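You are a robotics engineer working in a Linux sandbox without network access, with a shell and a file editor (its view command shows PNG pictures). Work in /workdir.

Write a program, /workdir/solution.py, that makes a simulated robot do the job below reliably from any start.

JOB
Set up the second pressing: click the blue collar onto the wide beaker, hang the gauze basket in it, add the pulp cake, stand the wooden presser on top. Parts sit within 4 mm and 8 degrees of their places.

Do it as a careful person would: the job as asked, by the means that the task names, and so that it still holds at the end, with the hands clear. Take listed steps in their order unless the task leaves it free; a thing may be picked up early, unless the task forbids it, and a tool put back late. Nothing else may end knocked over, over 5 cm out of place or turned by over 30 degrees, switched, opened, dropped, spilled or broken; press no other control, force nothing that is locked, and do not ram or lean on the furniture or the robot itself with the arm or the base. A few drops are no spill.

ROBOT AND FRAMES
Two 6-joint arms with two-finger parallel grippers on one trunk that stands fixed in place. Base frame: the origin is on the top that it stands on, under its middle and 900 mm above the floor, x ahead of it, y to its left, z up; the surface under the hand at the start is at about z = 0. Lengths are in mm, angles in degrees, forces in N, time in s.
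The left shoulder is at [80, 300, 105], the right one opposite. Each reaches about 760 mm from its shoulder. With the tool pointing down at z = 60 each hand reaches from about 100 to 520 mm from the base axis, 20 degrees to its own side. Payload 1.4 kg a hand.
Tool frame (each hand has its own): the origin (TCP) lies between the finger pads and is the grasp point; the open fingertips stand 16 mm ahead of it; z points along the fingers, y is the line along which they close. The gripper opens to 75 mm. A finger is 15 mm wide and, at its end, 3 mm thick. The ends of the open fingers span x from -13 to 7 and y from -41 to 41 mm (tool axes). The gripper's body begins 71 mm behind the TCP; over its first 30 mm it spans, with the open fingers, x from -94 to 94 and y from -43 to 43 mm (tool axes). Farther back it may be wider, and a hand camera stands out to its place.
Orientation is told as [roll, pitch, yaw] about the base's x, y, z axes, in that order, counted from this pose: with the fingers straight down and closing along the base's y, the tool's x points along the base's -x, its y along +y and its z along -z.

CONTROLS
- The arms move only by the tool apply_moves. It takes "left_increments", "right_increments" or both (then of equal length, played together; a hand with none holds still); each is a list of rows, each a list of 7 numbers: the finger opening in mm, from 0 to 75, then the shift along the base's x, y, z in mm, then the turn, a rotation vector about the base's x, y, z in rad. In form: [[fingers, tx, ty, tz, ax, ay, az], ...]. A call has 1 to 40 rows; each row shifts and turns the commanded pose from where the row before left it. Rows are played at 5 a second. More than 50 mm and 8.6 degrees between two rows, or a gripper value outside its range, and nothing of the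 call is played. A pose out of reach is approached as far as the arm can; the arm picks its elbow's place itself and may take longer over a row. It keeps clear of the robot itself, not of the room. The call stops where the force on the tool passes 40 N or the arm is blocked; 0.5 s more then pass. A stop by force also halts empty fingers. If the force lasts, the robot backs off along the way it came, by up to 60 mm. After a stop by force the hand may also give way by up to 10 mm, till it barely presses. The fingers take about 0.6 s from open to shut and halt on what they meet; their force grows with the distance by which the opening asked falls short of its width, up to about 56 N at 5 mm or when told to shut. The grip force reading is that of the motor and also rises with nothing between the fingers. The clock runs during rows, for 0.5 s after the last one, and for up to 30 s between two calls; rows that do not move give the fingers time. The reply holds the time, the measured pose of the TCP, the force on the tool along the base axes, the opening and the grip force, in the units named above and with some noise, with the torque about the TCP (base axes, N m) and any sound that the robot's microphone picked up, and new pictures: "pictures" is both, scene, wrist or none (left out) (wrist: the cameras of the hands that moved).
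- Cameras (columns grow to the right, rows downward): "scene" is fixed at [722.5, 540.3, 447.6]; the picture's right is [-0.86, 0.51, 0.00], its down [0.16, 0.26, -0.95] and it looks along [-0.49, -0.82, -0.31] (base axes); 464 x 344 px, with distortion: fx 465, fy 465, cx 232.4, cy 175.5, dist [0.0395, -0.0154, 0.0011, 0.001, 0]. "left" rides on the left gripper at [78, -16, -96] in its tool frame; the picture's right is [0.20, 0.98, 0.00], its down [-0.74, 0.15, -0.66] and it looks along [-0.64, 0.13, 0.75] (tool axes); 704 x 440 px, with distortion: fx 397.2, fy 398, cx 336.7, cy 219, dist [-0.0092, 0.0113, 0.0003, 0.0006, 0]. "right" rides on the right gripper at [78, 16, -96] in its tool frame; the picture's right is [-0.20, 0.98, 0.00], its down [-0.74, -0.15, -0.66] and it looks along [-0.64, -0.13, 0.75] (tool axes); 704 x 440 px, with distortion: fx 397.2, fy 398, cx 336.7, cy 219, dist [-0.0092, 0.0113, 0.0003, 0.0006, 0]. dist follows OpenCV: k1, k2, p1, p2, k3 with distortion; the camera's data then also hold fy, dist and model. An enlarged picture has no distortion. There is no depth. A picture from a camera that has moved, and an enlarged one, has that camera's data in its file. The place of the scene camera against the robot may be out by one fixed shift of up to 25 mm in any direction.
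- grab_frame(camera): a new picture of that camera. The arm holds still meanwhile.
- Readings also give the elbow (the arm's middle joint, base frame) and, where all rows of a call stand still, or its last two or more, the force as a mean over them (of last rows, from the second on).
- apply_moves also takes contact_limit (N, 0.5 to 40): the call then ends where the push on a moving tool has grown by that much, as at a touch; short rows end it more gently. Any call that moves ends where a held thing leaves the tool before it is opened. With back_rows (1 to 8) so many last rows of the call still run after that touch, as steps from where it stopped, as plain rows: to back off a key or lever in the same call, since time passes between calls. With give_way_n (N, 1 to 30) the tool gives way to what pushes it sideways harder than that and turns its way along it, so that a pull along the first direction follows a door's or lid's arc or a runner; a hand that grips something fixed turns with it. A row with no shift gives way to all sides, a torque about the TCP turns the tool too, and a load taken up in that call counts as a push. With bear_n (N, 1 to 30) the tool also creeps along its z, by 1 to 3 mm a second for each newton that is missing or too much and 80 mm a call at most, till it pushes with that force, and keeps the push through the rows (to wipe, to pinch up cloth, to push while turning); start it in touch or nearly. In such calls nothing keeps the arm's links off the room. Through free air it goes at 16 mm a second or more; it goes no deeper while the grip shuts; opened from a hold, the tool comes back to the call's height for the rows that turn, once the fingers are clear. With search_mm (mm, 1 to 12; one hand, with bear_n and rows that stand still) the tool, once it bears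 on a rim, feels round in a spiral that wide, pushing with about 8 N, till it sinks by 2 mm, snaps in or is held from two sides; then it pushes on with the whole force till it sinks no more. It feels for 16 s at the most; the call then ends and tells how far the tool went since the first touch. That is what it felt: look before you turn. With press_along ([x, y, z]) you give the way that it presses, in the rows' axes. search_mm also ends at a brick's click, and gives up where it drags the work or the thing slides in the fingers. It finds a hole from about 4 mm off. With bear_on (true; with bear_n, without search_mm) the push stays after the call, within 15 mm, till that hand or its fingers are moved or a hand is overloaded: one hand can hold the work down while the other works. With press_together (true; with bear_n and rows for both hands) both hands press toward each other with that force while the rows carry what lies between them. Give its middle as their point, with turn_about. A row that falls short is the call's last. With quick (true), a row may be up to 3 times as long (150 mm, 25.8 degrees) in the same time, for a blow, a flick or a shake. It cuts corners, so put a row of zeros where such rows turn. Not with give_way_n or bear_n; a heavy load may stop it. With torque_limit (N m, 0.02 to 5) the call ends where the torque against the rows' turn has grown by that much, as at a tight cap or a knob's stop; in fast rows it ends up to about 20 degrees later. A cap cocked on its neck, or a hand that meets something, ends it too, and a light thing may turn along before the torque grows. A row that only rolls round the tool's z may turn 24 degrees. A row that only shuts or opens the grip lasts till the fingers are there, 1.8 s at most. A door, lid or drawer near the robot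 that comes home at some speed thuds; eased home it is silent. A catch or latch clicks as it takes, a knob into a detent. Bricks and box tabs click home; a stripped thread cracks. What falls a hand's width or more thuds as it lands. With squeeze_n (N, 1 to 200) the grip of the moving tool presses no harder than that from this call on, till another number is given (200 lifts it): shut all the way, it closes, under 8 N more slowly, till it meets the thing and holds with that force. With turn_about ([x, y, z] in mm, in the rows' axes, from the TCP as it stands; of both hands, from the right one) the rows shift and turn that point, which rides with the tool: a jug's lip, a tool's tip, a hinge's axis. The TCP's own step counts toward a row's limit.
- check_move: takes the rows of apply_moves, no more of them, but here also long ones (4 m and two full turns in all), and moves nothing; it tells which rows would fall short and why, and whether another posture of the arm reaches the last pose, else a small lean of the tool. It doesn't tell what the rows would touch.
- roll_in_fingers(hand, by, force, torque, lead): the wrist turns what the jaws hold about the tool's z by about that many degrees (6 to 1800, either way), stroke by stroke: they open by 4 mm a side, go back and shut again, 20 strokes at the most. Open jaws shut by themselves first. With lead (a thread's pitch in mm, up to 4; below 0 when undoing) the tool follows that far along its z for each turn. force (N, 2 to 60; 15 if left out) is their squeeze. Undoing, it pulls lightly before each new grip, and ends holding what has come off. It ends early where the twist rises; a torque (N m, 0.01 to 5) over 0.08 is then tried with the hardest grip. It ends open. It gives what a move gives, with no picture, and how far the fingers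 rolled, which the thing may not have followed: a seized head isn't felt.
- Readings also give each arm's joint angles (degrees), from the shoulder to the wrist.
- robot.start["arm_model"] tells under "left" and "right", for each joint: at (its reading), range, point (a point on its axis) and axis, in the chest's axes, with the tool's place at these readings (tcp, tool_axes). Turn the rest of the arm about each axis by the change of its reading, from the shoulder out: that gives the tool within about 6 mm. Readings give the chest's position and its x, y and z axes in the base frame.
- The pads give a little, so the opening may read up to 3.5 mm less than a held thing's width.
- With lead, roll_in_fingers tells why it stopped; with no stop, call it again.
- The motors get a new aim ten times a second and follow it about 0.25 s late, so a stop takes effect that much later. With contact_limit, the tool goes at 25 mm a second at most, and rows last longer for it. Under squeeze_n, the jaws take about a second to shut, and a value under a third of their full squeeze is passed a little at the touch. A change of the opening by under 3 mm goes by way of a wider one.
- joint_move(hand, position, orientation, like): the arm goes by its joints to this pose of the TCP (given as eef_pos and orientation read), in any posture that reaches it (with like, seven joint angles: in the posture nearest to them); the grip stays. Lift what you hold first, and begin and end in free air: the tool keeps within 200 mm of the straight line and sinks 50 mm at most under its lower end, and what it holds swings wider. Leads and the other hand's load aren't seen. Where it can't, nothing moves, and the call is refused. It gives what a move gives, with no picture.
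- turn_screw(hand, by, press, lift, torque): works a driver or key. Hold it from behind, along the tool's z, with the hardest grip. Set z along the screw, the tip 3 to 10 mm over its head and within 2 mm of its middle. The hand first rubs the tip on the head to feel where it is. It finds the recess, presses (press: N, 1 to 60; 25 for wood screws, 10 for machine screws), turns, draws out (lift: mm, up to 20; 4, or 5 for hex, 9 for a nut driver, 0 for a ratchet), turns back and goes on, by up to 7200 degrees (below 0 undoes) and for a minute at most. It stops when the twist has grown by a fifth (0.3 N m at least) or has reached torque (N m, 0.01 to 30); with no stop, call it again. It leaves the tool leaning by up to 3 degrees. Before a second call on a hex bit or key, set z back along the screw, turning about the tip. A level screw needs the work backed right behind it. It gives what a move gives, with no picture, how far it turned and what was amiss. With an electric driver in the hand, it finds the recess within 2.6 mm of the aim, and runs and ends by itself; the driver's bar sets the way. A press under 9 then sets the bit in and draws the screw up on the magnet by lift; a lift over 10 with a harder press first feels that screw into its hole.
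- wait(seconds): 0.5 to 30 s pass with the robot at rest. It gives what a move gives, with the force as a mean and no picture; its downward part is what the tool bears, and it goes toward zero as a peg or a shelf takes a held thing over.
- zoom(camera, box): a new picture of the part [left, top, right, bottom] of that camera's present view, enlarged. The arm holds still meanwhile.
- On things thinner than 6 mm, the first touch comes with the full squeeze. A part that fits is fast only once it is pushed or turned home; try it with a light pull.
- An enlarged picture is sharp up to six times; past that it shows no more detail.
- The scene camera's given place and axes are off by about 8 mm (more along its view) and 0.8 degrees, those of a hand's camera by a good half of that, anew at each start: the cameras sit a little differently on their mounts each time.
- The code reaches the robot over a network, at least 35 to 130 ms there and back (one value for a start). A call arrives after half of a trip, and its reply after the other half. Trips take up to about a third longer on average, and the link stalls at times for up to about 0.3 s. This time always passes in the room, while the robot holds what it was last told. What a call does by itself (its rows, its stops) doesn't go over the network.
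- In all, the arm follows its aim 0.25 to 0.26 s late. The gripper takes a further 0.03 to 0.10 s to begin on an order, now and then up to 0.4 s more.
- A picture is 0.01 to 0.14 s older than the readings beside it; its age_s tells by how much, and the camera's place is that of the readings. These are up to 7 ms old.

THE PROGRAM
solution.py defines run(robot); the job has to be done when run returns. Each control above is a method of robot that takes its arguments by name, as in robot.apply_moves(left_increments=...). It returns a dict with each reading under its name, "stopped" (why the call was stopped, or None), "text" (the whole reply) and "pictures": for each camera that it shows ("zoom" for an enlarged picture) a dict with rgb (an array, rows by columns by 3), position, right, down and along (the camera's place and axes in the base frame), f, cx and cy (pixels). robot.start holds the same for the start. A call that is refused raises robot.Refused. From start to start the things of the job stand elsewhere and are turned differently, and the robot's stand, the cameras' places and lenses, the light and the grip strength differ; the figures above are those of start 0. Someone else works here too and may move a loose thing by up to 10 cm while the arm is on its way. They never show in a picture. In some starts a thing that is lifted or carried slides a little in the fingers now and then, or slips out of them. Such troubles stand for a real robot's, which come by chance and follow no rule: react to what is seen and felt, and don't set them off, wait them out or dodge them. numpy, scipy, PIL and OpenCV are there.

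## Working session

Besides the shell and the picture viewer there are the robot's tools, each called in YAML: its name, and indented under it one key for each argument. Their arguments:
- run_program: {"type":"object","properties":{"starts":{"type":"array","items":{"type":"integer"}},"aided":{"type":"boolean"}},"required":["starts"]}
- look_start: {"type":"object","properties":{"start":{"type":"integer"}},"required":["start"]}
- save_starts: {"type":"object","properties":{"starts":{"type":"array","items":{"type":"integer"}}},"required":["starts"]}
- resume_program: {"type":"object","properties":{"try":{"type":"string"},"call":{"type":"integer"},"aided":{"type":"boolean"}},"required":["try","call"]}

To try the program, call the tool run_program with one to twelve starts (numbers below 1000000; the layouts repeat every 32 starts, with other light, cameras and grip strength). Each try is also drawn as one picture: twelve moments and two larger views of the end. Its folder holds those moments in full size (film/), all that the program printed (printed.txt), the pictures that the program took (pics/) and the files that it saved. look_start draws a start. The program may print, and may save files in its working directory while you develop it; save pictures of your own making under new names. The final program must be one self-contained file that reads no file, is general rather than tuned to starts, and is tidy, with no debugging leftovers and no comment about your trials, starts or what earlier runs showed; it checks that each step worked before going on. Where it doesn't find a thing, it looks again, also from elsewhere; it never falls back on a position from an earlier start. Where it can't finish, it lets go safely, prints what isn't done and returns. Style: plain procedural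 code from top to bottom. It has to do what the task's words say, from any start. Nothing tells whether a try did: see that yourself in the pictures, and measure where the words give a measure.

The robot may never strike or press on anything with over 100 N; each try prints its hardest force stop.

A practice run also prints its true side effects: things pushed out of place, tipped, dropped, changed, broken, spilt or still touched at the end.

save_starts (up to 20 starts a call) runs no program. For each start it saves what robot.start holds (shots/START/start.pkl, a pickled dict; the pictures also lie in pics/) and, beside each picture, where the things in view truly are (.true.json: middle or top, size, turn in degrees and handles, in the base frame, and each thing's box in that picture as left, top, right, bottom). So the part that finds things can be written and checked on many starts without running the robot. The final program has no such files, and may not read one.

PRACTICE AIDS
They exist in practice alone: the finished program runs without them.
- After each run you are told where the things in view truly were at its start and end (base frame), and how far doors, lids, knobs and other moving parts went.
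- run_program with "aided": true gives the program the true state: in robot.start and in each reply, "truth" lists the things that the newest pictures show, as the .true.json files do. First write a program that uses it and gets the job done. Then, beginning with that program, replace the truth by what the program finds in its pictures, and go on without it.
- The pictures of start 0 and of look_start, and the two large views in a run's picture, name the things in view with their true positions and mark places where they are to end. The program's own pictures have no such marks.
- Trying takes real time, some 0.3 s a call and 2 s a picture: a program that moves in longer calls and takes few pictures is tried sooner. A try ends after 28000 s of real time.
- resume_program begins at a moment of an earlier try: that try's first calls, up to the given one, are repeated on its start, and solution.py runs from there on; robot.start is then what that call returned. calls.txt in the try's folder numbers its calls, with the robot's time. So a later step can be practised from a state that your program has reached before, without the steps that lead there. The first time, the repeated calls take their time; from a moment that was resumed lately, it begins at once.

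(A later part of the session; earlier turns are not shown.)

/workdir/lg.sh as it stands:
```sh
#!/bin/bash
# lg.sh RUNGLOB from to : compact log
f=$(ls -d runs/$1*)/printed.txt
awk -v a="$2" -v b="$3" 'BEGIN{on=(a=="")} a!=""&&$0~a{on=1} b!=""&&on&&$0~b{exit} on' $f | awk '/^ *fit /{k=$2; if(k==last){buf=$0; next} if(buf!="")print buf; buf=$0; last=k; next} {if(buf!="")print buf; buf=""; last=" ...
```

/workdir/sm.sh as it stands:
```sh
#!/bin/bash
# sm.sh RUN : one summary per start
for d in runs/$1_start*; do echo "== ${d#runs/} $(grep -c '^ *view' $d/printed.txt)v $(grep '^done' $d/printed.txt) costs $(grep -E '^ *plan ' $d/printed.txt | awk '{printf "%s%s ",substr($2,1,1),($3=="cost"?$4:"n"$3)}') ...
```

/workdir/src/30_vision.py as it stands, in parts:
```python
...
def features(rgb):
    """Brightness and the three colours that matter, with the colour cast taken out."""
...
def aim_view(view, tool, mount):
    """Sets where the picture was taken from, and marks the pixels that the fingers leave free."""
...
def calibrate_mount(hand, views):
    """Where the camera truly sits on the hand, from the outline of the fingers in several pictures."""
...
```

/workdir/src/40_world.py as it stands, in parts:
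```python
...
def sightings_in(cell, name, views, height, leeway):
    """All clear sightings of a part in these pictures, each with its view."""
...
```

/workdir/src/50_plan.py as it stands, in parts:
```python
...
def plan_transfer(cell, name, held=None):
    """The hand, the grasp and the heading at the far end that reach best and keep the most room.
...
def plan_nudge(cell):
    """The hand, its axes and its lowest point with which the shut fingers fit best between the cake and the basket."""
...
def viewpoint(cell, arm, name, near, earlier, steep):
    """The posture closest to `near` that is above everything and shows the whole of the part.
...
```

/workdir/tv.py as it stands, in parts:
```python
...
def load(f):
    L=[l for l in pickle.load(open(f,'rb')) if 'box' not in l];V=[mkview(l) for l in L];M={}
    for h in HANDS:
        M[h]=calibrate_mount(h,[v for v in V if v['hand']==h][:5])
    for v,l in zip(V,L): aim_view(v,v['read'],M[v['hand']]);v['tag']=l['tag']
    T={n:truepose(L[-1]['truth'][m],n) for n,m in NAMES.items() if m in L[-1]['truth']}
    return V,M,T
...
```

run_program:
  starts: [149,164,172,175,182,186,188]
  aided: true

```text
start 149: the program ran to its end; ended at 411 s after 215 calls; force stops 0; side effects: none; picture: runs/030_start149/film.png
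truly, at the start (base frame, mm): wide steel beaker middle [228.0, -285.0, 40.0], turned -90.0 degrees; gauze basket middle [48.0, -474.0, 30.0], turned -168.0 degrees; pulp cake middle [388.0, -361.0, 15.0], turned -93.0 degrees; wooden presser middle [345.0, -255.0, 39.0], turned -90.0 degrees; blue collar middle [219.0, -106.0, 8.0], turned 23.0 degrees; steel saucer middle [388.0, -361.0, 4.0], turned -93.0 degrees; mixer speed dial middle [524.0, -356.0, 89.0], turned to -0.0 degrees (shut 0.0, open 105.0); teaspoon middle [500.0, 265.0, 7.0], turned -6.0 degrees; mixer reset button middle [590.0, -296.0, 86.0], slid to -0.0 (shut 0.0, open 3.0); square bowl middle [341.0, 117.0, 32.0], turned -78.0 degrees; square plate middle [296.0, 156.0, 8.0], turned -85.0 degrees; steel tumbler middle [344.0, -487.0, 53.0], turned -90.0 degrees; strainer middle [447.0, -94.0, 76.0], turned -139.0 degrees; mixer grinder middle [628.0, -402.0, 100.0], turned -132.0 degrees; mixer coupler middle [628.0, -402.0, 184.0], turned to -0.0 degrees (shut 0.0, open 360.0); mixer cord middle [497.0, -523.0, 18.0]
truly, at the end (base frame, mm): wide steel beaker middle [228.0, -285.0, 40.0], turned -90.0 degrees; gauze basket middle [209.0, -317.0, 75.0], turned -122.0 degrees; wooden presser middle [227.0, -287.0, 114.0], turned -150.0 degrees; blue collar middle [242.0, -315.0, 78.0], turned -65.0 degrees; steel saucer middle [388.0, -361.0, 4.0], turned -93.0 degrees; square plate middle [296.0, 156.0, 8.0], turned -85.0 degrees; steel tumbler middle [344.0, -487.0, 53.0], turned -90.0 degrees; square bowl middle [341.0, 117.0, 32.0], turned -78.0 degrees; chilli paste bowl middle [235.0, 97.0, 18.0], turned -90.0 degrees; mixer speed dial middle [524.0, -356.0, 89.0], turned to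 -0.0 degrees (shut 0.0, open 105.0); strainer middle [447.0, -94.0, 76.0], turned -139.0 degrees; mixer reset button middle [590.0, -296.0, 86.0], slid to -0.0 (shut 0.0, open 3.0); mixer coupler middle [628.0, -402.0, 184.0], turned to -0.0 degrees (shut 0.0, open 360.0); mixer cord middle [497.0, -523.0, 18.0]; coconut pulp middle [511.0, -40.0, 67.0]; peeled garlic clove middle [210.0, -628.0, 8.0]
truly, parts that move: mixer speed dial turns from 0 (shut) to 105 (open) degrees: -0 at the start, -0 to -0 on the way, -0 at the end; mixer reset button slides from 0 (shut) to 3 (open) mm: -0 at the start, -0 to -0 on the way, -0 at the end; mixer coupler turns from 0 (shut) to 360 (open) degrees: -0 at the start, -0 to -0 on the way, -0 at the end; top left counter unit drawer slides from 0 (shut) to 475 (open) mm: 0 at the start, 0 to 0 on the way, 0 at the end; socket switch turns from -8 (shut) to 8 (open) degrees: 8 at the start, 8 to 8 on the way, 8 at the end

start 164: the program ran to its end; ended at 514 s after 317 calls; force stops 0; side effects: none; picture: runs/030_start164/film.png
truly, at the start (base frame, mm): wide steel beaker middle [228.0, -35.0, 40.0], turned -90.0 degrees; gauze basket middle [211.0, -201.0, 30.0], turned -98.0 degrees; pulp cake middle [376.0, -122.0, 15.0], turned -86.0 degrees; wooden presser middle [345.0, -5.0, 39.0], turned -90.0 degrees; blue collar middle [209.0, 135.0, 8.0], turned 167.0 degrees; steel tumbler middle [344.0, -237.0, 53.0], turned -90.0 degrees; square bowl middle [341.0, 367.0, 32.0], turned -78.0 degrees; strainer middle [448.0, 156.0, 76.0], turned -139.0 degrees; mixer cord middle [497.0, -273.0, 18.0]; coconut pulp middle [512.0, 209.0, 67.0]; steel pot middle [513.0, 211.0, 50.0], turned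 -90.0 degrees; square plate middle [296.0, 406.0, 8.0], turned -85.0 degrees; chilli paste bowl middle [235.0, 347.0, 18.0], turned -90.0 degrees; steel saucer middle [376.0, -122.0, 4.0], turned -86.0 degrees; peeled garlic clove middle [230.0, -381.0, 8.0]; garlic bowl middle [220.0, -380.0, 12.0], turned -90.0 degrees
truly, at the end (base frame, mm): wide steel beaker middle [228.0, -35.0, 40.0], turned -90.0 degrees; gauze basket middle [214.0, -67.0, 75.0], turned -115.0 degrees; pulp cake middle [231.0, -34.0, 62.0], turned -46.0 degrees; wooden presser middle [230.0, -36.0, 114.0], turned -135.0 degrees; blue collar middle [196.0, -44.0, 78.0], turned -165.0 degrees; steel tumbler middle [344.0, -237.0, 53.0], turned -90.0 degrees; chilli paste bowl middle [235.0, 347.0, 18.0], turned -90.0 degrees; square bowl middle [341.0, 367.0, 32.0], turned -78.0 degrees; peeled garlic clove middle [230.0, -381.0, 8.0]; garlic bowl middle [220.0, -380.0, 12.0], turned -90.0 degrees; square plate middle [296.0, 406.0, 8.0], turned -85.0 degrees; strainer middle [448.0, 156.0, 76.0], turned -139.0 degrees; steel saucer middle [376.0, -122.0, 4.0], turned -86.0 degrees; coconut pulp middle [512.0, 209.0, 67.0]; mixer cord middle [497.0, -273.0, 18.0]; steel pot middle [513.0, 211.0, 50.0], turned -90.0 degrees
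truly, parts that move: mixer speed dial turns from 0 (shut) to 105 (open) degrees: -0 at the start, -0 to -0 on the way, -0 at the end; mixer reset button slides from 0 (shut) to 3 (open) mm: -0 at the start, -0 to -0 on the way, -0 at the end; kitchen scale tare button slides from 0 (shut) to 2 (open) mm: -0 at the start, -0 to -0 on the way, -0 at the end

start 172: the program ran to its end; ended at 308 s after 182 calls; force stops 0; side effects: none; picture: runs/030_start172/film.png
truly, at the start (base frame, mm): wide steel beaker middle [175.0, -61.0, 40.0], turned 94.0 degrees; gauze basket middle [190.0, -246.0, 30.0], turned -91.0 degrees; pulp cake middle [367.0, -183.0, 15.0], turned -96.0 degrees; wooden presser middle [345.0, -55.0, 39.0], turned -90.0 degrees; blue collar middle [168.0, 128.0, 8.0], turned 171.0 degrees; steel tumbler middle [344.0, -287.0, 53.0], turned -90.0 degrees; square bowl middle [341.0, 317.0, 32.0], turned -78.0 degrees; mixer cord middle [497.0, -323.0, 18.0]; square plate middle [296.0, 356.0, 8.0], turned -85.0 degrees; steel saucer middle [367.0, -183.0, 4.0], turned -96.0 degrees; strainer middle [447.0, 106.0, 76.0], turned -139.0 degrees; coconut pulp middle [511.0, 160.0, 67.0]; chilli paste bowl middle [235.0, 297.0, 18.0], turned -90.0 degrees; steel pot middle [513.0, 161.0, 50.0], turned -90.0 degrees; mixer speed dial middle [524.0, -156.0, 89.0], turned to -0.0 degrees (shut 0.0, open 105.0); teaspoon middle [500.0, 465.0, 7.0], turned -6.0 degrees
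truly, at the end (base frame, mm): wide steel beaker middle [175.0, -61.0, 40.0], turned 94.0 degrees; gauze basket middle [173.0, -98.0, 75.0], turned -94.0 degrees; wooden presser middle [176.0, -63.0, 114.0], turned -135.0 degrees; blue collar middle [149.0, -81.0, 78.0], turned -143.0 degrees; steel tumbler middle [344.0, -287.0, 53.0], turned -90.0 degrees; chilli paste bowl middle [235.0, 297.0, 18.0], turned -90.0 degrees; square bowl middle [341.0, 317.0, 32.0], turned -78.0 degrees; square plate middle [296.0, 356.0, 8.0], turned -85.0 degrees; peeled garlic clove middle [230.0, -431.0, 8.0]; garlic bowl middle [220.0, -430.0, 12.0], turned -90.0 degrees; steel saucer middle [367.0, -183.0, 4.0], turned -96.0 degrees; strainer middle [447.0, 106.0, 76.0], turned -139.0 degrees; mixer cord middle [497.0, -323.0, 18.0]; mixer speed dial middle [524.0, -156.0, 89.0], turned to -0.0 degrees (shut 0.0, open 105.0); coconut pulp middle [511.0, 160.0, 67.0]; mixer plug middle [260.0, -673.0, 210.0], turned -180.0 degrees
truly, parts that move: mixer speed dial turns from 0 (shut) to 105 (open) degrees: -0 at the start, -0 to -0 on the way, -0 at the end; mixer reset button slides from 0 (shut) to 3 (open) mm: -0 at the start, -0 to -0 on the way, -0 at the end

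start 175: the program ran to its end; ended at 318 s after 190 calls; force stops 0; side effects: none; picture: runs/030_start175/film.png
truly, at the start (base frame, mm): wide steel beaker middle [228.0, 15.0, 40.0], turned -90.0 degrees; gauze basket middle [118.0, -148.0, 30.0], turned -39.0 degrees; pulp cake middle [372.0, -74.0, 15.0], turned -94.0 degrees; wooden presser middle [345.0, 45.0, 39.0], turned -90.0 degrees; blue collar middle [302.0, 183.0, 8.0], turned 180.0 degrees; strainer middle [446.0, 206.0, 76.0], turned -140.0 degrees; coconut pulp middle [512.0, 258.0, 67.0]; steel tumbler middle [344.0, -187.0, 53.0], turned -90.0 degrees; steel pot middle [513.0, 261.0, 50.0], turned -90.0 degrees; mixer cord middle [497.0, -223.0, 18.0]; square bowl middle [341.0, 417.0, 32.0], turned -78.0 degrees; kitchen scale tare button middle [545.0, -364.0, 19.0], slid to -0.0 (shut 0.0, open 2.0); square plate middle [296.0, 456.0, 8.0], turned -85.0 degrees; steel saucer middle [372.0, -74.0, 4.0], turned -94.0 degrees; mixer speed dial middle [524.0, -56.0, 89.0], turned to -0.0 degrees (shut 0.0, open 105.0); kitchen scale middle [600.0, -450.0, 9.0], turned 180.0 degrees
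truly, at the end (base frame, mm): wide steel beaker middle [228.0, 15.0, 40.0], turned -90.0 degrees; gauze basket middle [200.0, -8.0, 75.0], turned -142.0 degrees; pulp cake middle [229.0, 16.0, 62.0], turned -48.0 degrees; wooden presser middle [229.0, 14.0, 114.0], turned -135.0 degrees; blue collar middle [226.0, 48.0, 78.0], turned 93.0 degrees; garlic bowl middle [220.0, -330.0, 12.0], turned -90.0 degrees; steel tumbler middle [344.0, -187.0, 53.0], turned -90.0 degrees; mixer plug middle [260.0, -573.0, 210.0], turned -180.0 degrees; square bowl middle [341.0, 417.0, 32.0], turned -78.0 degrees; socket switch middle [182.0, -580.0, 209.0], turned to 8.0 degrees (shut -8.0, open 8.0); strainer middle [446.0, 206.0, 76.0], turned -140.0 degrees; square plate middle [296.0, 456.0, 8.0], turned -85.0 degrees; coconut pulp middle [512.0, 258.0, 67.0]; steel pot middle [513.0, 261.0, 50.0], turned -90.0 degrees; mixer cord middle [497.0, -223.0, 18.0]; steel saucer middle [373.0, -74.0, 4.0], turned -94.0 degrees
truly, parts that move: kitchen scale tare button slides from 0 (shut) to 2 (open) mm: -0 at the start, -0 to -0 on the way, -0 at the end; mixer speed dial turns from 0 (shut) to 105 (open) degrees: -0 at the start, -0 to -0 on the way, -0 at the end; mixer coupler turns from 0 (shut) to 360 (open) degrees: -0 at the start, -0 to -0 on the way, -0 at the end; mixer reset button slides from 0 (shut) to 3 (open) mm: -0 at the start, -0 to -0 on the way, -0 at the end; socket switch turns from -8 (shut) to 8 (open) degrees: 8 at the start, 8 to 8 on the way, 8 at the end

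start 182: the program ran to its end; ended at 329 s after 181 calls; force stops 0; side effects: none; picture: runs/030_start182/film.png
truly, at the start (base frame, mm): wide steel beaker middle [180.0, 54.0, 40.0], turned -175.0 degrees; gauze basket middle [142.0, -109.0, 30.0], turned -177.0 degrees; pulp cake middle [324.0, 32.0, 15.0], turned -82.0 degrees; wooden presser middle [345.0, 145.0, 39.0], turned -90.0 degrees; blue collar middle [267.0, 318.0, 8.0], turned 4.0 degrees; strainer middle [444.0, 305.0, 76.0], turned -142.0 degrees; kitchen scale tare button middle [545.0, -264.0, 19.0], slid to -0.0 (shut 0.0, open 2.0); coconut pulp middle [511.0, 354.0, 67.0]; garlic bowl middle [220.0, -230.0, 12.0], turned -90.0 degrees; mixer cord middle [497.0, -123.0, 18.0]; steel pot middle [514.0, 359.0, 50.0], turned -91.0 degrees; mixer plug middle [260.0, -473.0, 210.0], turned -180.0 degrees; kitchen scale middle [600.0, -350.0, 9.0], turned 180.0 degrees; chilli paste bowl middle [235.0, 497.0, 18.0], turned -90.0 degrees; square bowl middle [341.0, 517.0, 32.0], turned -78.0 degrees; steel saucer middle [324.0, 32.0, 4.0], turned -82.0 degrees
truly, at the end (base frame, mm): wide steel beaker middle [180.0, 54.0, 40.0], turned -175.0 degrees; gauze basket middle [152.0, 77.0, 75.0], turned 138.0 degrees; wooden presser middle [177.0, 54.0, 114.0], turned -120.0 degrees; blue collar middle [205.0, 33.0, 78.0], turned -40.0 degrees; mixer plug middle [260.0, -473.0, 210.0], turned -180.0 degrees; socket switch middle [182.0, -480.0, 209.0], turned to 8.0 degrees (shut -8.0, open 8.0); peeled garlic clove middle [230.0, -231.0, 8.0]; garlic bowl middle [220.0, -230.0, 12.0], turned -90.0 degrees; peeled garlic clove middle [210.0, -228.0, 8.0]; strainer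 middle [444.0, 305.0, 76.0], turned -142.0 degrees; chilli paste bowl middle [235.0, 497.0, 18.0], turned -90.0 degrees; steel tumbler middle [344.0, -87.0, 53.0], turned -90.0 degrees; coconut pulp middle [511.0, 354.0, 67.0]; square bowl middle [341.0, 517.0, 32.0], turned -78.0 degrees; steel pot middle [514.0, 359.0, 50.0], turned -91.0 degrees; square plate middle [296.0, 556.0, 8.0], turned -85.0 degrees
truly, parts that move: kitchen scale tare button slides from 0 (shut) to 2 (open) mm: -0 at the start, -0 to -0 on the way, -0 at the end; top right counter unit drawer slides from 0 (shut) to 475 (open) mm: 0 at the start, 0 to 0 on the way, 0 at the end; mixer speed dial turns from 0 (shut) to 105 (open) degrees: -0 at the start, -0 to -0 on the way, -0 at the end; mixer reset button slides from 0 (shut) to 3 (open) mm: -0 at the start, -0 to -0 on the way, -0 at the end; mixer coupler turns from 0 (shut) to 360 (open) degrees: -0 at the start, -0 to -0 on the way, -0 at the end; socket switch turns from -8 (shut) to 8 (open) degrees: 8 at the start, 8 to 8 on the way, 8 at the end

start 186: the program ran to its end; ended at 351 s after 214 calls; force stops 0; side effects: none; picture: runs/030_start186/film.png
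truly, at the start (base frame, mm): wide steel beaker middle [178.0, 115.0, 40.0], turned -90.0 degrees; gauze basket middle [151.0, -45.0, 30.0], turned -93.0 degrees; pulp cake middle [303.0, 39.0, 15.0], turned -78.0 degrees; wooden presser middle [295.0, 145.0, 39.0], turned -90.0 degrees; blue collar middle [221.0, 297.0, 8.0], turned 88.0 degrees; strainer middle [397.0, 306.0, 76.0], turned -139.0 degrees; coconut pulp middle [461.0, 360.0, 67.0]; steel pot middle [463.0, 361.0, 50.0], turned -90.0 degrees; kitchen scale tare button middle [495.0, -264.0, 19.0], slid to -0.0 (shut 0.0, open 2.0); kitchen scale middle [550.0, -350.0, 9.0], turned 180.0 degrees; mixer cord middle [447.0, -123.0, 18.0]; mixer reset button middle [540.0, 104.0, 86.0], slid to -0.0 (shut 0.0, open 3.0); steel tumbler middle [294.0, -87.0, 53.0], turned -90.0 degrees; garlic bowl middle [170.0, -230.0, 12.0], turned -90.0 degrees; square bowl middle [291.0, 517.0, 32.0], turned -78.0 degrees; mixer plug middle [210.0, -473.0, 210.0], turned -180.0 degrees
truly, at the end (base frame, mm): wide steel beaker middle [178.0, 115.0, 40.0], turned -90.0 degrees; gauze basket middle [178.0, 81.0, 75.0], turned -90.0 degrees; wooden presser middle [177.0, 118.0, 114.0], turned -105.0 degrees; blue collar middle [188.0, 146.0, 78.0], turned 73.0 degrees; strainer middle [397.0, 306.0, 76.0], turned -139.0 degrees; peeled garlic clove middle [180.0, -231.0, 8.0]; garlic bowl middle [170.0, -230.0, 12.0], turned -90.0 degrees; coconut pulp middle [461.0, 360.0, 67.0]; steel tumbler middle [294.0, -87.0, 53.0], turned -90.0 degrees; steel pot middle [463.0, 361.0, 50.0], turned -90.0 degrees; square bowl middle [291.0, 517.0, 32.0], turned -78.0 degrees; chilli paste bowl middle [185.0, 497.0,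 18.0], turned -90.0 degrees; kitchen scale tare button middle [495.0, -264.0, 19.0], slid to -0.0 (shut 0.0, open 2.0); mixer cord middle [447.0, -123.0, 18.0]; square plate middle [246.0, 556.0, 8.0], turned -85.0 degrees; steel saucer middle [303.0, 39.0, 4.0], turned -78.0 degrees
truly, parts that move: kitchen scale tare button slides from 0 (shut) to 2 (open) mm: -0 at the start, -0 to -0 on the way, -0 at the end; mixer reset button slides from 0 (shut) to 3 (open) mm: -0 at the start, -0 to -0 on the way, -0 at the end; mixer coupler turns from 0 (shut) to 360 (open) degrees: -0 at the start, -0 to -0 on the way, -0 at the end; mixer speed dial turns from 0 (shut) to 105 (open) degrees: -0 at the start, -0 to -0 on the way, -0 at the end; socket switch turns from -8 (shut) to 8 (open) degrees: 8 at the start, 8 to 8 on the way, 8 at the end

start 188: the program ran to its end; ended at 348 s after 212 calls; force stops 0; side effects: none; picture: runs/030_start188/film.png
truly, at the start (base frame, mm): wide steel beaker middle [228.0, 115.0, 40.0], turned -90.0 degrees; gauze basket middle [152.0, -64.0, 30.0], turned 68.0 degrees; pulp cake middle [381.0, 33.0, 15.0], turned -79.0 degrees; wooden presser middle [345.0, 145.0, 39.0], turned -90.0 degrees; blue collar middle [254.0, 330.0, 8.0], turned -166.0 degrees; strainer middle [445.0, 308.0, 76.0], turned -141.0 degrees; coconut pulp middle [510.0, 360.0, 67.0]; steel pot middle [513.0, 361.0, 50.0], turned -90.0 degrees; kitchen scale tare button middle [545.0, -264.0, 19.0], slid to -0.0 (shut 0.0, open 2.0); garlic bowl middle [220.0, -230.0, 12.0], turned -90.0 degrees; mixer cord middle [497.0, -123.0, 18.0]; steel tumbler middle [344.0, -87.0, 53.0], turned -90.0 degrees; mixer plug middle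 [260.0, -473.0, 210.0], turned -180.0 degrees; kitchen scale middle [600.0, -350.0, 9.0], turned 180.0 degrees; square bowl middle [341.0, 517.0, 32.0], turned -78.0 degrees; mixer reset button middle [590.0, 104.0, 86.0], slid to -0.0 (shut 0.0, open 3.0)
truly, at the end (base frame, mm): wide steel beaker middle [228.0, 115.0, 40.0], turned -90.0 degrees; gauze basket middle [212.0, 148.0, 75.0], turned 115.0 degrees; wooden presser middle [226.0, 116.0, 114.0], turned -90.0 degrees; blue collar middle [196.0, 122.0, 78.0], turned 168.0 degrees; mixer plug middle [260.0, -473.0, 210.0], turned -180.0 degrees; socket switch middle [182.0, -480.0, 209.0], turned to 8.0 degrees (shut -8.0, open 8.0); garlic bowl middle [220.0, -230.0, 12.0], turned -90.0 degrees; strainer middle [445.0, 308.0, 76.0], turned -141.0 degrees; steel tumbler middle [344.0, -87.0, 53.0], turned -90.0 degrees; chilli paste bowl middle [235.0, 497.0, 18.0], turned -90.0 degrees; coconut pulp middle [510.0, 360.0, 67.0]; square bowl middle [341.0, 517.0, 32.0], turned -78.0 degrees; steel pot middle [513.0, 361.0, 50.0], turned -90.0 degrees; square plate middle [296.0, 556.0, 8.0], turned -85.0 degrees; kitchen scale tare button middle [545.0, -264.0, 19.0], slid to -0.0 (shut 0.0, open 2.0); mixer cord middle [497.0, -123.0, 18.0]
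truly, parts that move: kitchen scale tare button slides from 0 (shut) to 2 (open) mm: -0 at the start, -0 to -0 on the way, -0 at the end; mixer reset button slides from 0 (shut) to 3 (open) mm: -0 at the start, -0 to -0 on the way, -0 at the end; mixer coupler turns from 0 (shut) to 360 (open) degrees: -0 at the start, -0 to -0 on the way, -0 at the end; mixer speed dial turns from 0 (shut) to 105 (open) degrees: -0 at the start, -0 to -0 on the way, -0 at the end; socket switch turns from -8 (shut) to 8 (open) degrees: 8 at the start, 8 to 8 on the way, 8 at the end
```

```bash
cd /workdir && ./sm.sh 030
```

```text
== 030_start149 33v done 674 cpu 70 MB 446 costs r4.1 r8.3 r9.4 r16.7 r16.2 
Trying the basket again: the basket has been turned.
END collar [0.3 -0.5 0. ] t0; basket [-0.5 -1.3 0. ] t0; cake [1.2 0.9 0. ] t0; presser [-0.8 -0.1 0. ] t0;
== 030_start164 42v done 876 cpu 60 MB 379 costs l4.4 r10.9 r1.9 r4.8 ln25.94 rn21.67 ln22.73 r13.4 
Trying the collar again: the collar isn't under the hand.
END collar [-0.6 -0.6 0. ] t0; basket [1.6 0.8 0. ] t0; cake [2. 0.8 0. ] t0; presser [1. -1.2 0. ] t0;
== 030_start172 24v done 546 cpu 49 MB 379 costs l4.0 r13.2 r8.3 r11.1 
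END collar [-0. -0.4 0. ] t0; basket [0.5 -1.1 0. ] t0; cake [1.5 0.6 0. ] t0; presser [0.5 -0.4 0. ] t0;
== 030_start175 25v done 577 cpu 49 MB 379 costs l12.5 r7.0 r8.2 r14.5 
END collar [-0.3 0.5 0. ] t0; basket [0.3 -1.7 0. ] t0; cake [1. 2.1 0. ] t0; presser [1. 0.1 0. ] t0;
== 030_start182 24v done 555 cpu 48 MB 379 costs l21.9 r3.3 l20.3 l12.2 
END collar [0.1 -0.1 0. ] t0; basket [-1.7 -0.6 0. ] t0; cake [-1.4 -0.2 0. ] t0; presser [-1.4 0.8 0. ] t0;
== 030_start186 27v done 599 cpu 53 MB 379 costs l57.7 l60.0 l1.6 l15.3 l12.8 
Trying the collar again: the fingers missed the collar.
END collar [0.5 -0.1 0. ] t0; basket [-0.5 1.6 0. ] t0; cake [0. 0.5 0. ] t0; presser [-1. 1.5 0. ] t0;
== 030_start188 29v done 625 cpu 55 MB 379 costs l1.4 l16.4 l3.6 l7.1 l12.9 
Trying the collar again: the collar isn't under the hand.
END collar [-0.2 0.2 0. ] t0; basket [-0.8 0.6 0. ] t0; cake [1. -0.8 0. ] t0; presser [-1. 0.2 0. ] t0;
```

```bash
cd /workdir; ./lg.sh 030_start164 "LINE cake" "do_step presser" | grep -E "SEAT|LOWER|plan |relax|MISS"| cut -c1-150; echo; ./lg.sh 030_start186 "" "> put" | grep -v "^ [HW]" | cut -c1-190 | tail -n +3 | head -34
```

```text
 relax [0.4 1.2 -8.1] F [1.7, 0.2, 1.3]
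 LOWER cake True rel [1. -0.2 24. ] est [0. 0.4 27.6]
 SEAT cake [6.6 3.2 0. 0. 0. ] true [9. 3.8 0. ] 0
 SEAT cake [8. 4.5 0. 0. -0. ] true [9. 3.8 0. ] 0
 plan left 25.94 z [19.4 -9.7 -52.7] y 17.23 [7.5 -0. 16.5] [66.5 15.6 95.9 49.7 102. -10.5]
 relax [2.1 3.7 -16. ] F [-1.5, -1.4, 8.0]
 relax [-2.2 2.9 -1.2] F [1.5, -3.3, 2.3]
 SEAT cake [8.3 2.1 0. -0. 0. ] true [9. 3.8 0. ] 0
 SEAT cake [7.3 2.7 -0. 0. 0. ] true [9. 3.8 0. ] 0
 MISS 208 [-1.9 0.4 0.3 0.1 -1.6 -1.2] F [1.4, -1.8, 2.2]
 plan right 21.67 z [9.7 19.4 -52.7] y -152.09 [7.5 0. 16.5] [61.8 -1.4 116.6 40.3 89.6 -58. ]
 relax [-3.8 -0.4 -4.1] F [2.3, 2.5, 1.8]
 relax [-1.5 -3. 0.3] F [2.4, 2.7, 0.5]
 SEAT cake [6.8 4.1 -0. 0. -0. ] true [9. 3.8 0. ] 0
 SEAT cake [7.5 3.9 0. 0. -0. ] true [9. 3.8 0. ] 0
 MISS 229 [-1.3 -0.2 0.6 -0.4 -1.6 -1.3] F [0.7, 2.4, 2.8]
 plan left 22.73 z [19.4 -9.7 -52.7] y 17.23 [7.5 -0. 16.5] [66.3 16. 95.5 49.7 102. -10.8]
 relax [3.9 3.4 -14.4] F [-1.9, -0.9, 4.3]
 relax [-2.9 1.1 -0.2] F [2.1, -2.4, 1.3]
 SEAT cake [1.3 -0.1 0.7 0. 0. ] true [2. 0.8 0. ] 0

collar [220.8 265.8 0. ] 86 3 err [0.9 1.3 0. ]
basket [153.1 -9.4 0. ] -92 4 err [0.2 0.1 0. ]
presser [296.4 145.7 0. ] 0 2 err [1.4 0.7 0. ]
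beaker [178.7 114.8 0. ] 0 4 err [0.7 -0.2 0. ]
cake [302.6 40. 0. ] 0 3 err [-0.4 1. -2. ]
clutter tumbler [73.8 17.6] -0; tumbler [295.3 -86.7] -0; tumbler [293.9 -86.3] 0; tumbler [295.8 -87.4] -0; pot [462.2 360. ] -140; pot [462.6 359.2] -140;
> do_step collar t 169
 > plan_transfer collar t 169
 plan left cost 57.7 side -1.0 pitch 15.0 pick_yaw -105.0 put_yaw -60.0
 > pick t 200
 > sight beaker t 200
 view 10 call 26 tcp [126.7 107.1 150.1] open 45.6 F [1.1, -0.3, 1.7] 0.2 collar [219.9 264.5 0. ] t0
 fit beaker seen 0.93 sup 0.89 [179.1 114.5 0.3] tilt [0.4 0.2] moved [0.5 -0.2 0.3] err [1.1 -0.5 0.3]
 > sight collar t 211
 view 11 call 28 tcp [220.7 330.2 167.3] open 45.6 F [0.5, -2.1, 2.5] 0.0 collar [219.9 264.5 0. ] t0
 fit collar seen 0.89 sup 0.95 [220.6 268. -0.8] tilt [0.6 -0.9] moved [-0.6 2.1 -0.8] err [0.7 3.5 -0.8]
 MISS 29 [1.6 -1.4 -0. -0.2 0.6 1.9] F [0.9, 1.1, 2.6]
 relax [-3.8 -2.3 -25.1] F [0.6, -1.7, 2.7]
 MISS 31 [-2.4 4.4 7.2 -6.2 -1.8 -4.9] F [0.0, 1.0, -1.6]
 view 12 call 32 tcp [174. 282.8 85.9] open 45.6 F [0.0, 1.7, -1.8] 0.0 collar [219.9 264.5 0. ] t0
 fit collar seen 0.81 sup 0.92 [220.2 264.4 -1.3] tilt [0.5 0.1] moved [-0.7 -2.2 -1.3] err [0.4 -0.1 -1.3]
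 relax [-7.1 -1.4 -55. ] F [-0.3, -1.5, 1.7]
 MISS 34 [-4.3 5.5 15.6 -12.3 -3.9 -8.7] F [1.0, 1.1, -2.5]
 relax [-11.9 -2.4 -92.7] F [0.1, -1.6, 1.7]
 MISS 36 [-7.1 4.9 25.8 -18.3 -6.7 -12.9] F [0.7, 2.7, -2.5]
Trying the collar again: the fingers missed the collar.
 > plan_transfer collar t 263
 plan left cost 60.0 side 1.0 pitch 22.0 pick_yaw -45.0 put_yaw -60.0
 > pick t 271
 > sight beaker t 271
 view 13 call 42 tcp [181.6 156.3 150.9] open 46.4 F [0.0, 0.7, 1.4] 0.0 collar [219.9 264.5 0. ] t0
 fit beaker seen 0.94 sup 0.85 [179.5 113.8 -0.4] tilt [0.2 0.2] moved [0.9 -0.5 -0.4] err [1.5 -1.2 -0.4]
 > sight collar t 279
 view 14 call 44 tcp [179.9 351.3 150.6] open 46.4 F [1.9, -1.4, 1.3] 0.0 collar [219.9 264.5 0. ] t0
```

```bash
cd /workdir && cat > mem.py <<'E'
from lib import *
import tracemalloc,resource
d='runs/030_start172'
print('base MB',resource.getrusage(0).ru_maxrss//1024)
cell,T=pickle.load(open(glob.glob(d+'/cp_collar_24.pkl')[0],'rb'))
class R:
    def check_move(s,**k): return {'text':''}
for a in cell.arms: a.robot=R()
V=pickle.load(open(d+'/views.pkl','rb'))[:5]
def m(label,f):
    tracemalloc.start();t=time.time();r=f();print(label,tracemalloc.get_traced_memory()[1]>>20,'MB',round(time.time()-t,2),'s');tracemalloc.stop();return r
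A=cell.arms[0]
VV=m('views',lambda:[aim_view(dict(v,**features(cv2.imdecode(v['png'],1)),arm=A),v['tool'],A.mount) for v in V])
print({k:v.dtype for k,v in VV[0].items() if getattr(v,'ndim',0)==2 and v.shape[0]>100})
m('mount',lambda:calibrate_mount('left',VV))
m('search',lambda:sightings_in(cell,'cake',VV,0,25))
m('plan',lambda:plan_transfer(cell,'collar'))
m('viewpoint',lambda:viewpoint(cell,A,'collar',A.q,[],False))
cell.poses['cake']=cell.poses['basket'][0]+[5,0,4],np.eye(3)
m('nudge',lambda:plan_nudge(cell))
E
python3 mem.py
```

```text
base MB 95
views 57 MB 0.18 s
{'light': dtype('float32'), 'blue': dtype('float32'), 'steel': dtype('float32'), 'pulp': dtype('float32'), 'grain': dtype('float32'), 'wood': dtype('float32'), 'red': dtype('float32'), 'free': dtype('float32')}
mount 148 MB 0.51 s
search 68 MB 2.38 s
plan 4 MB 2.4 s
viewpoint 58 MB 0.12 s
nudge 106 MB 1.15 s
```

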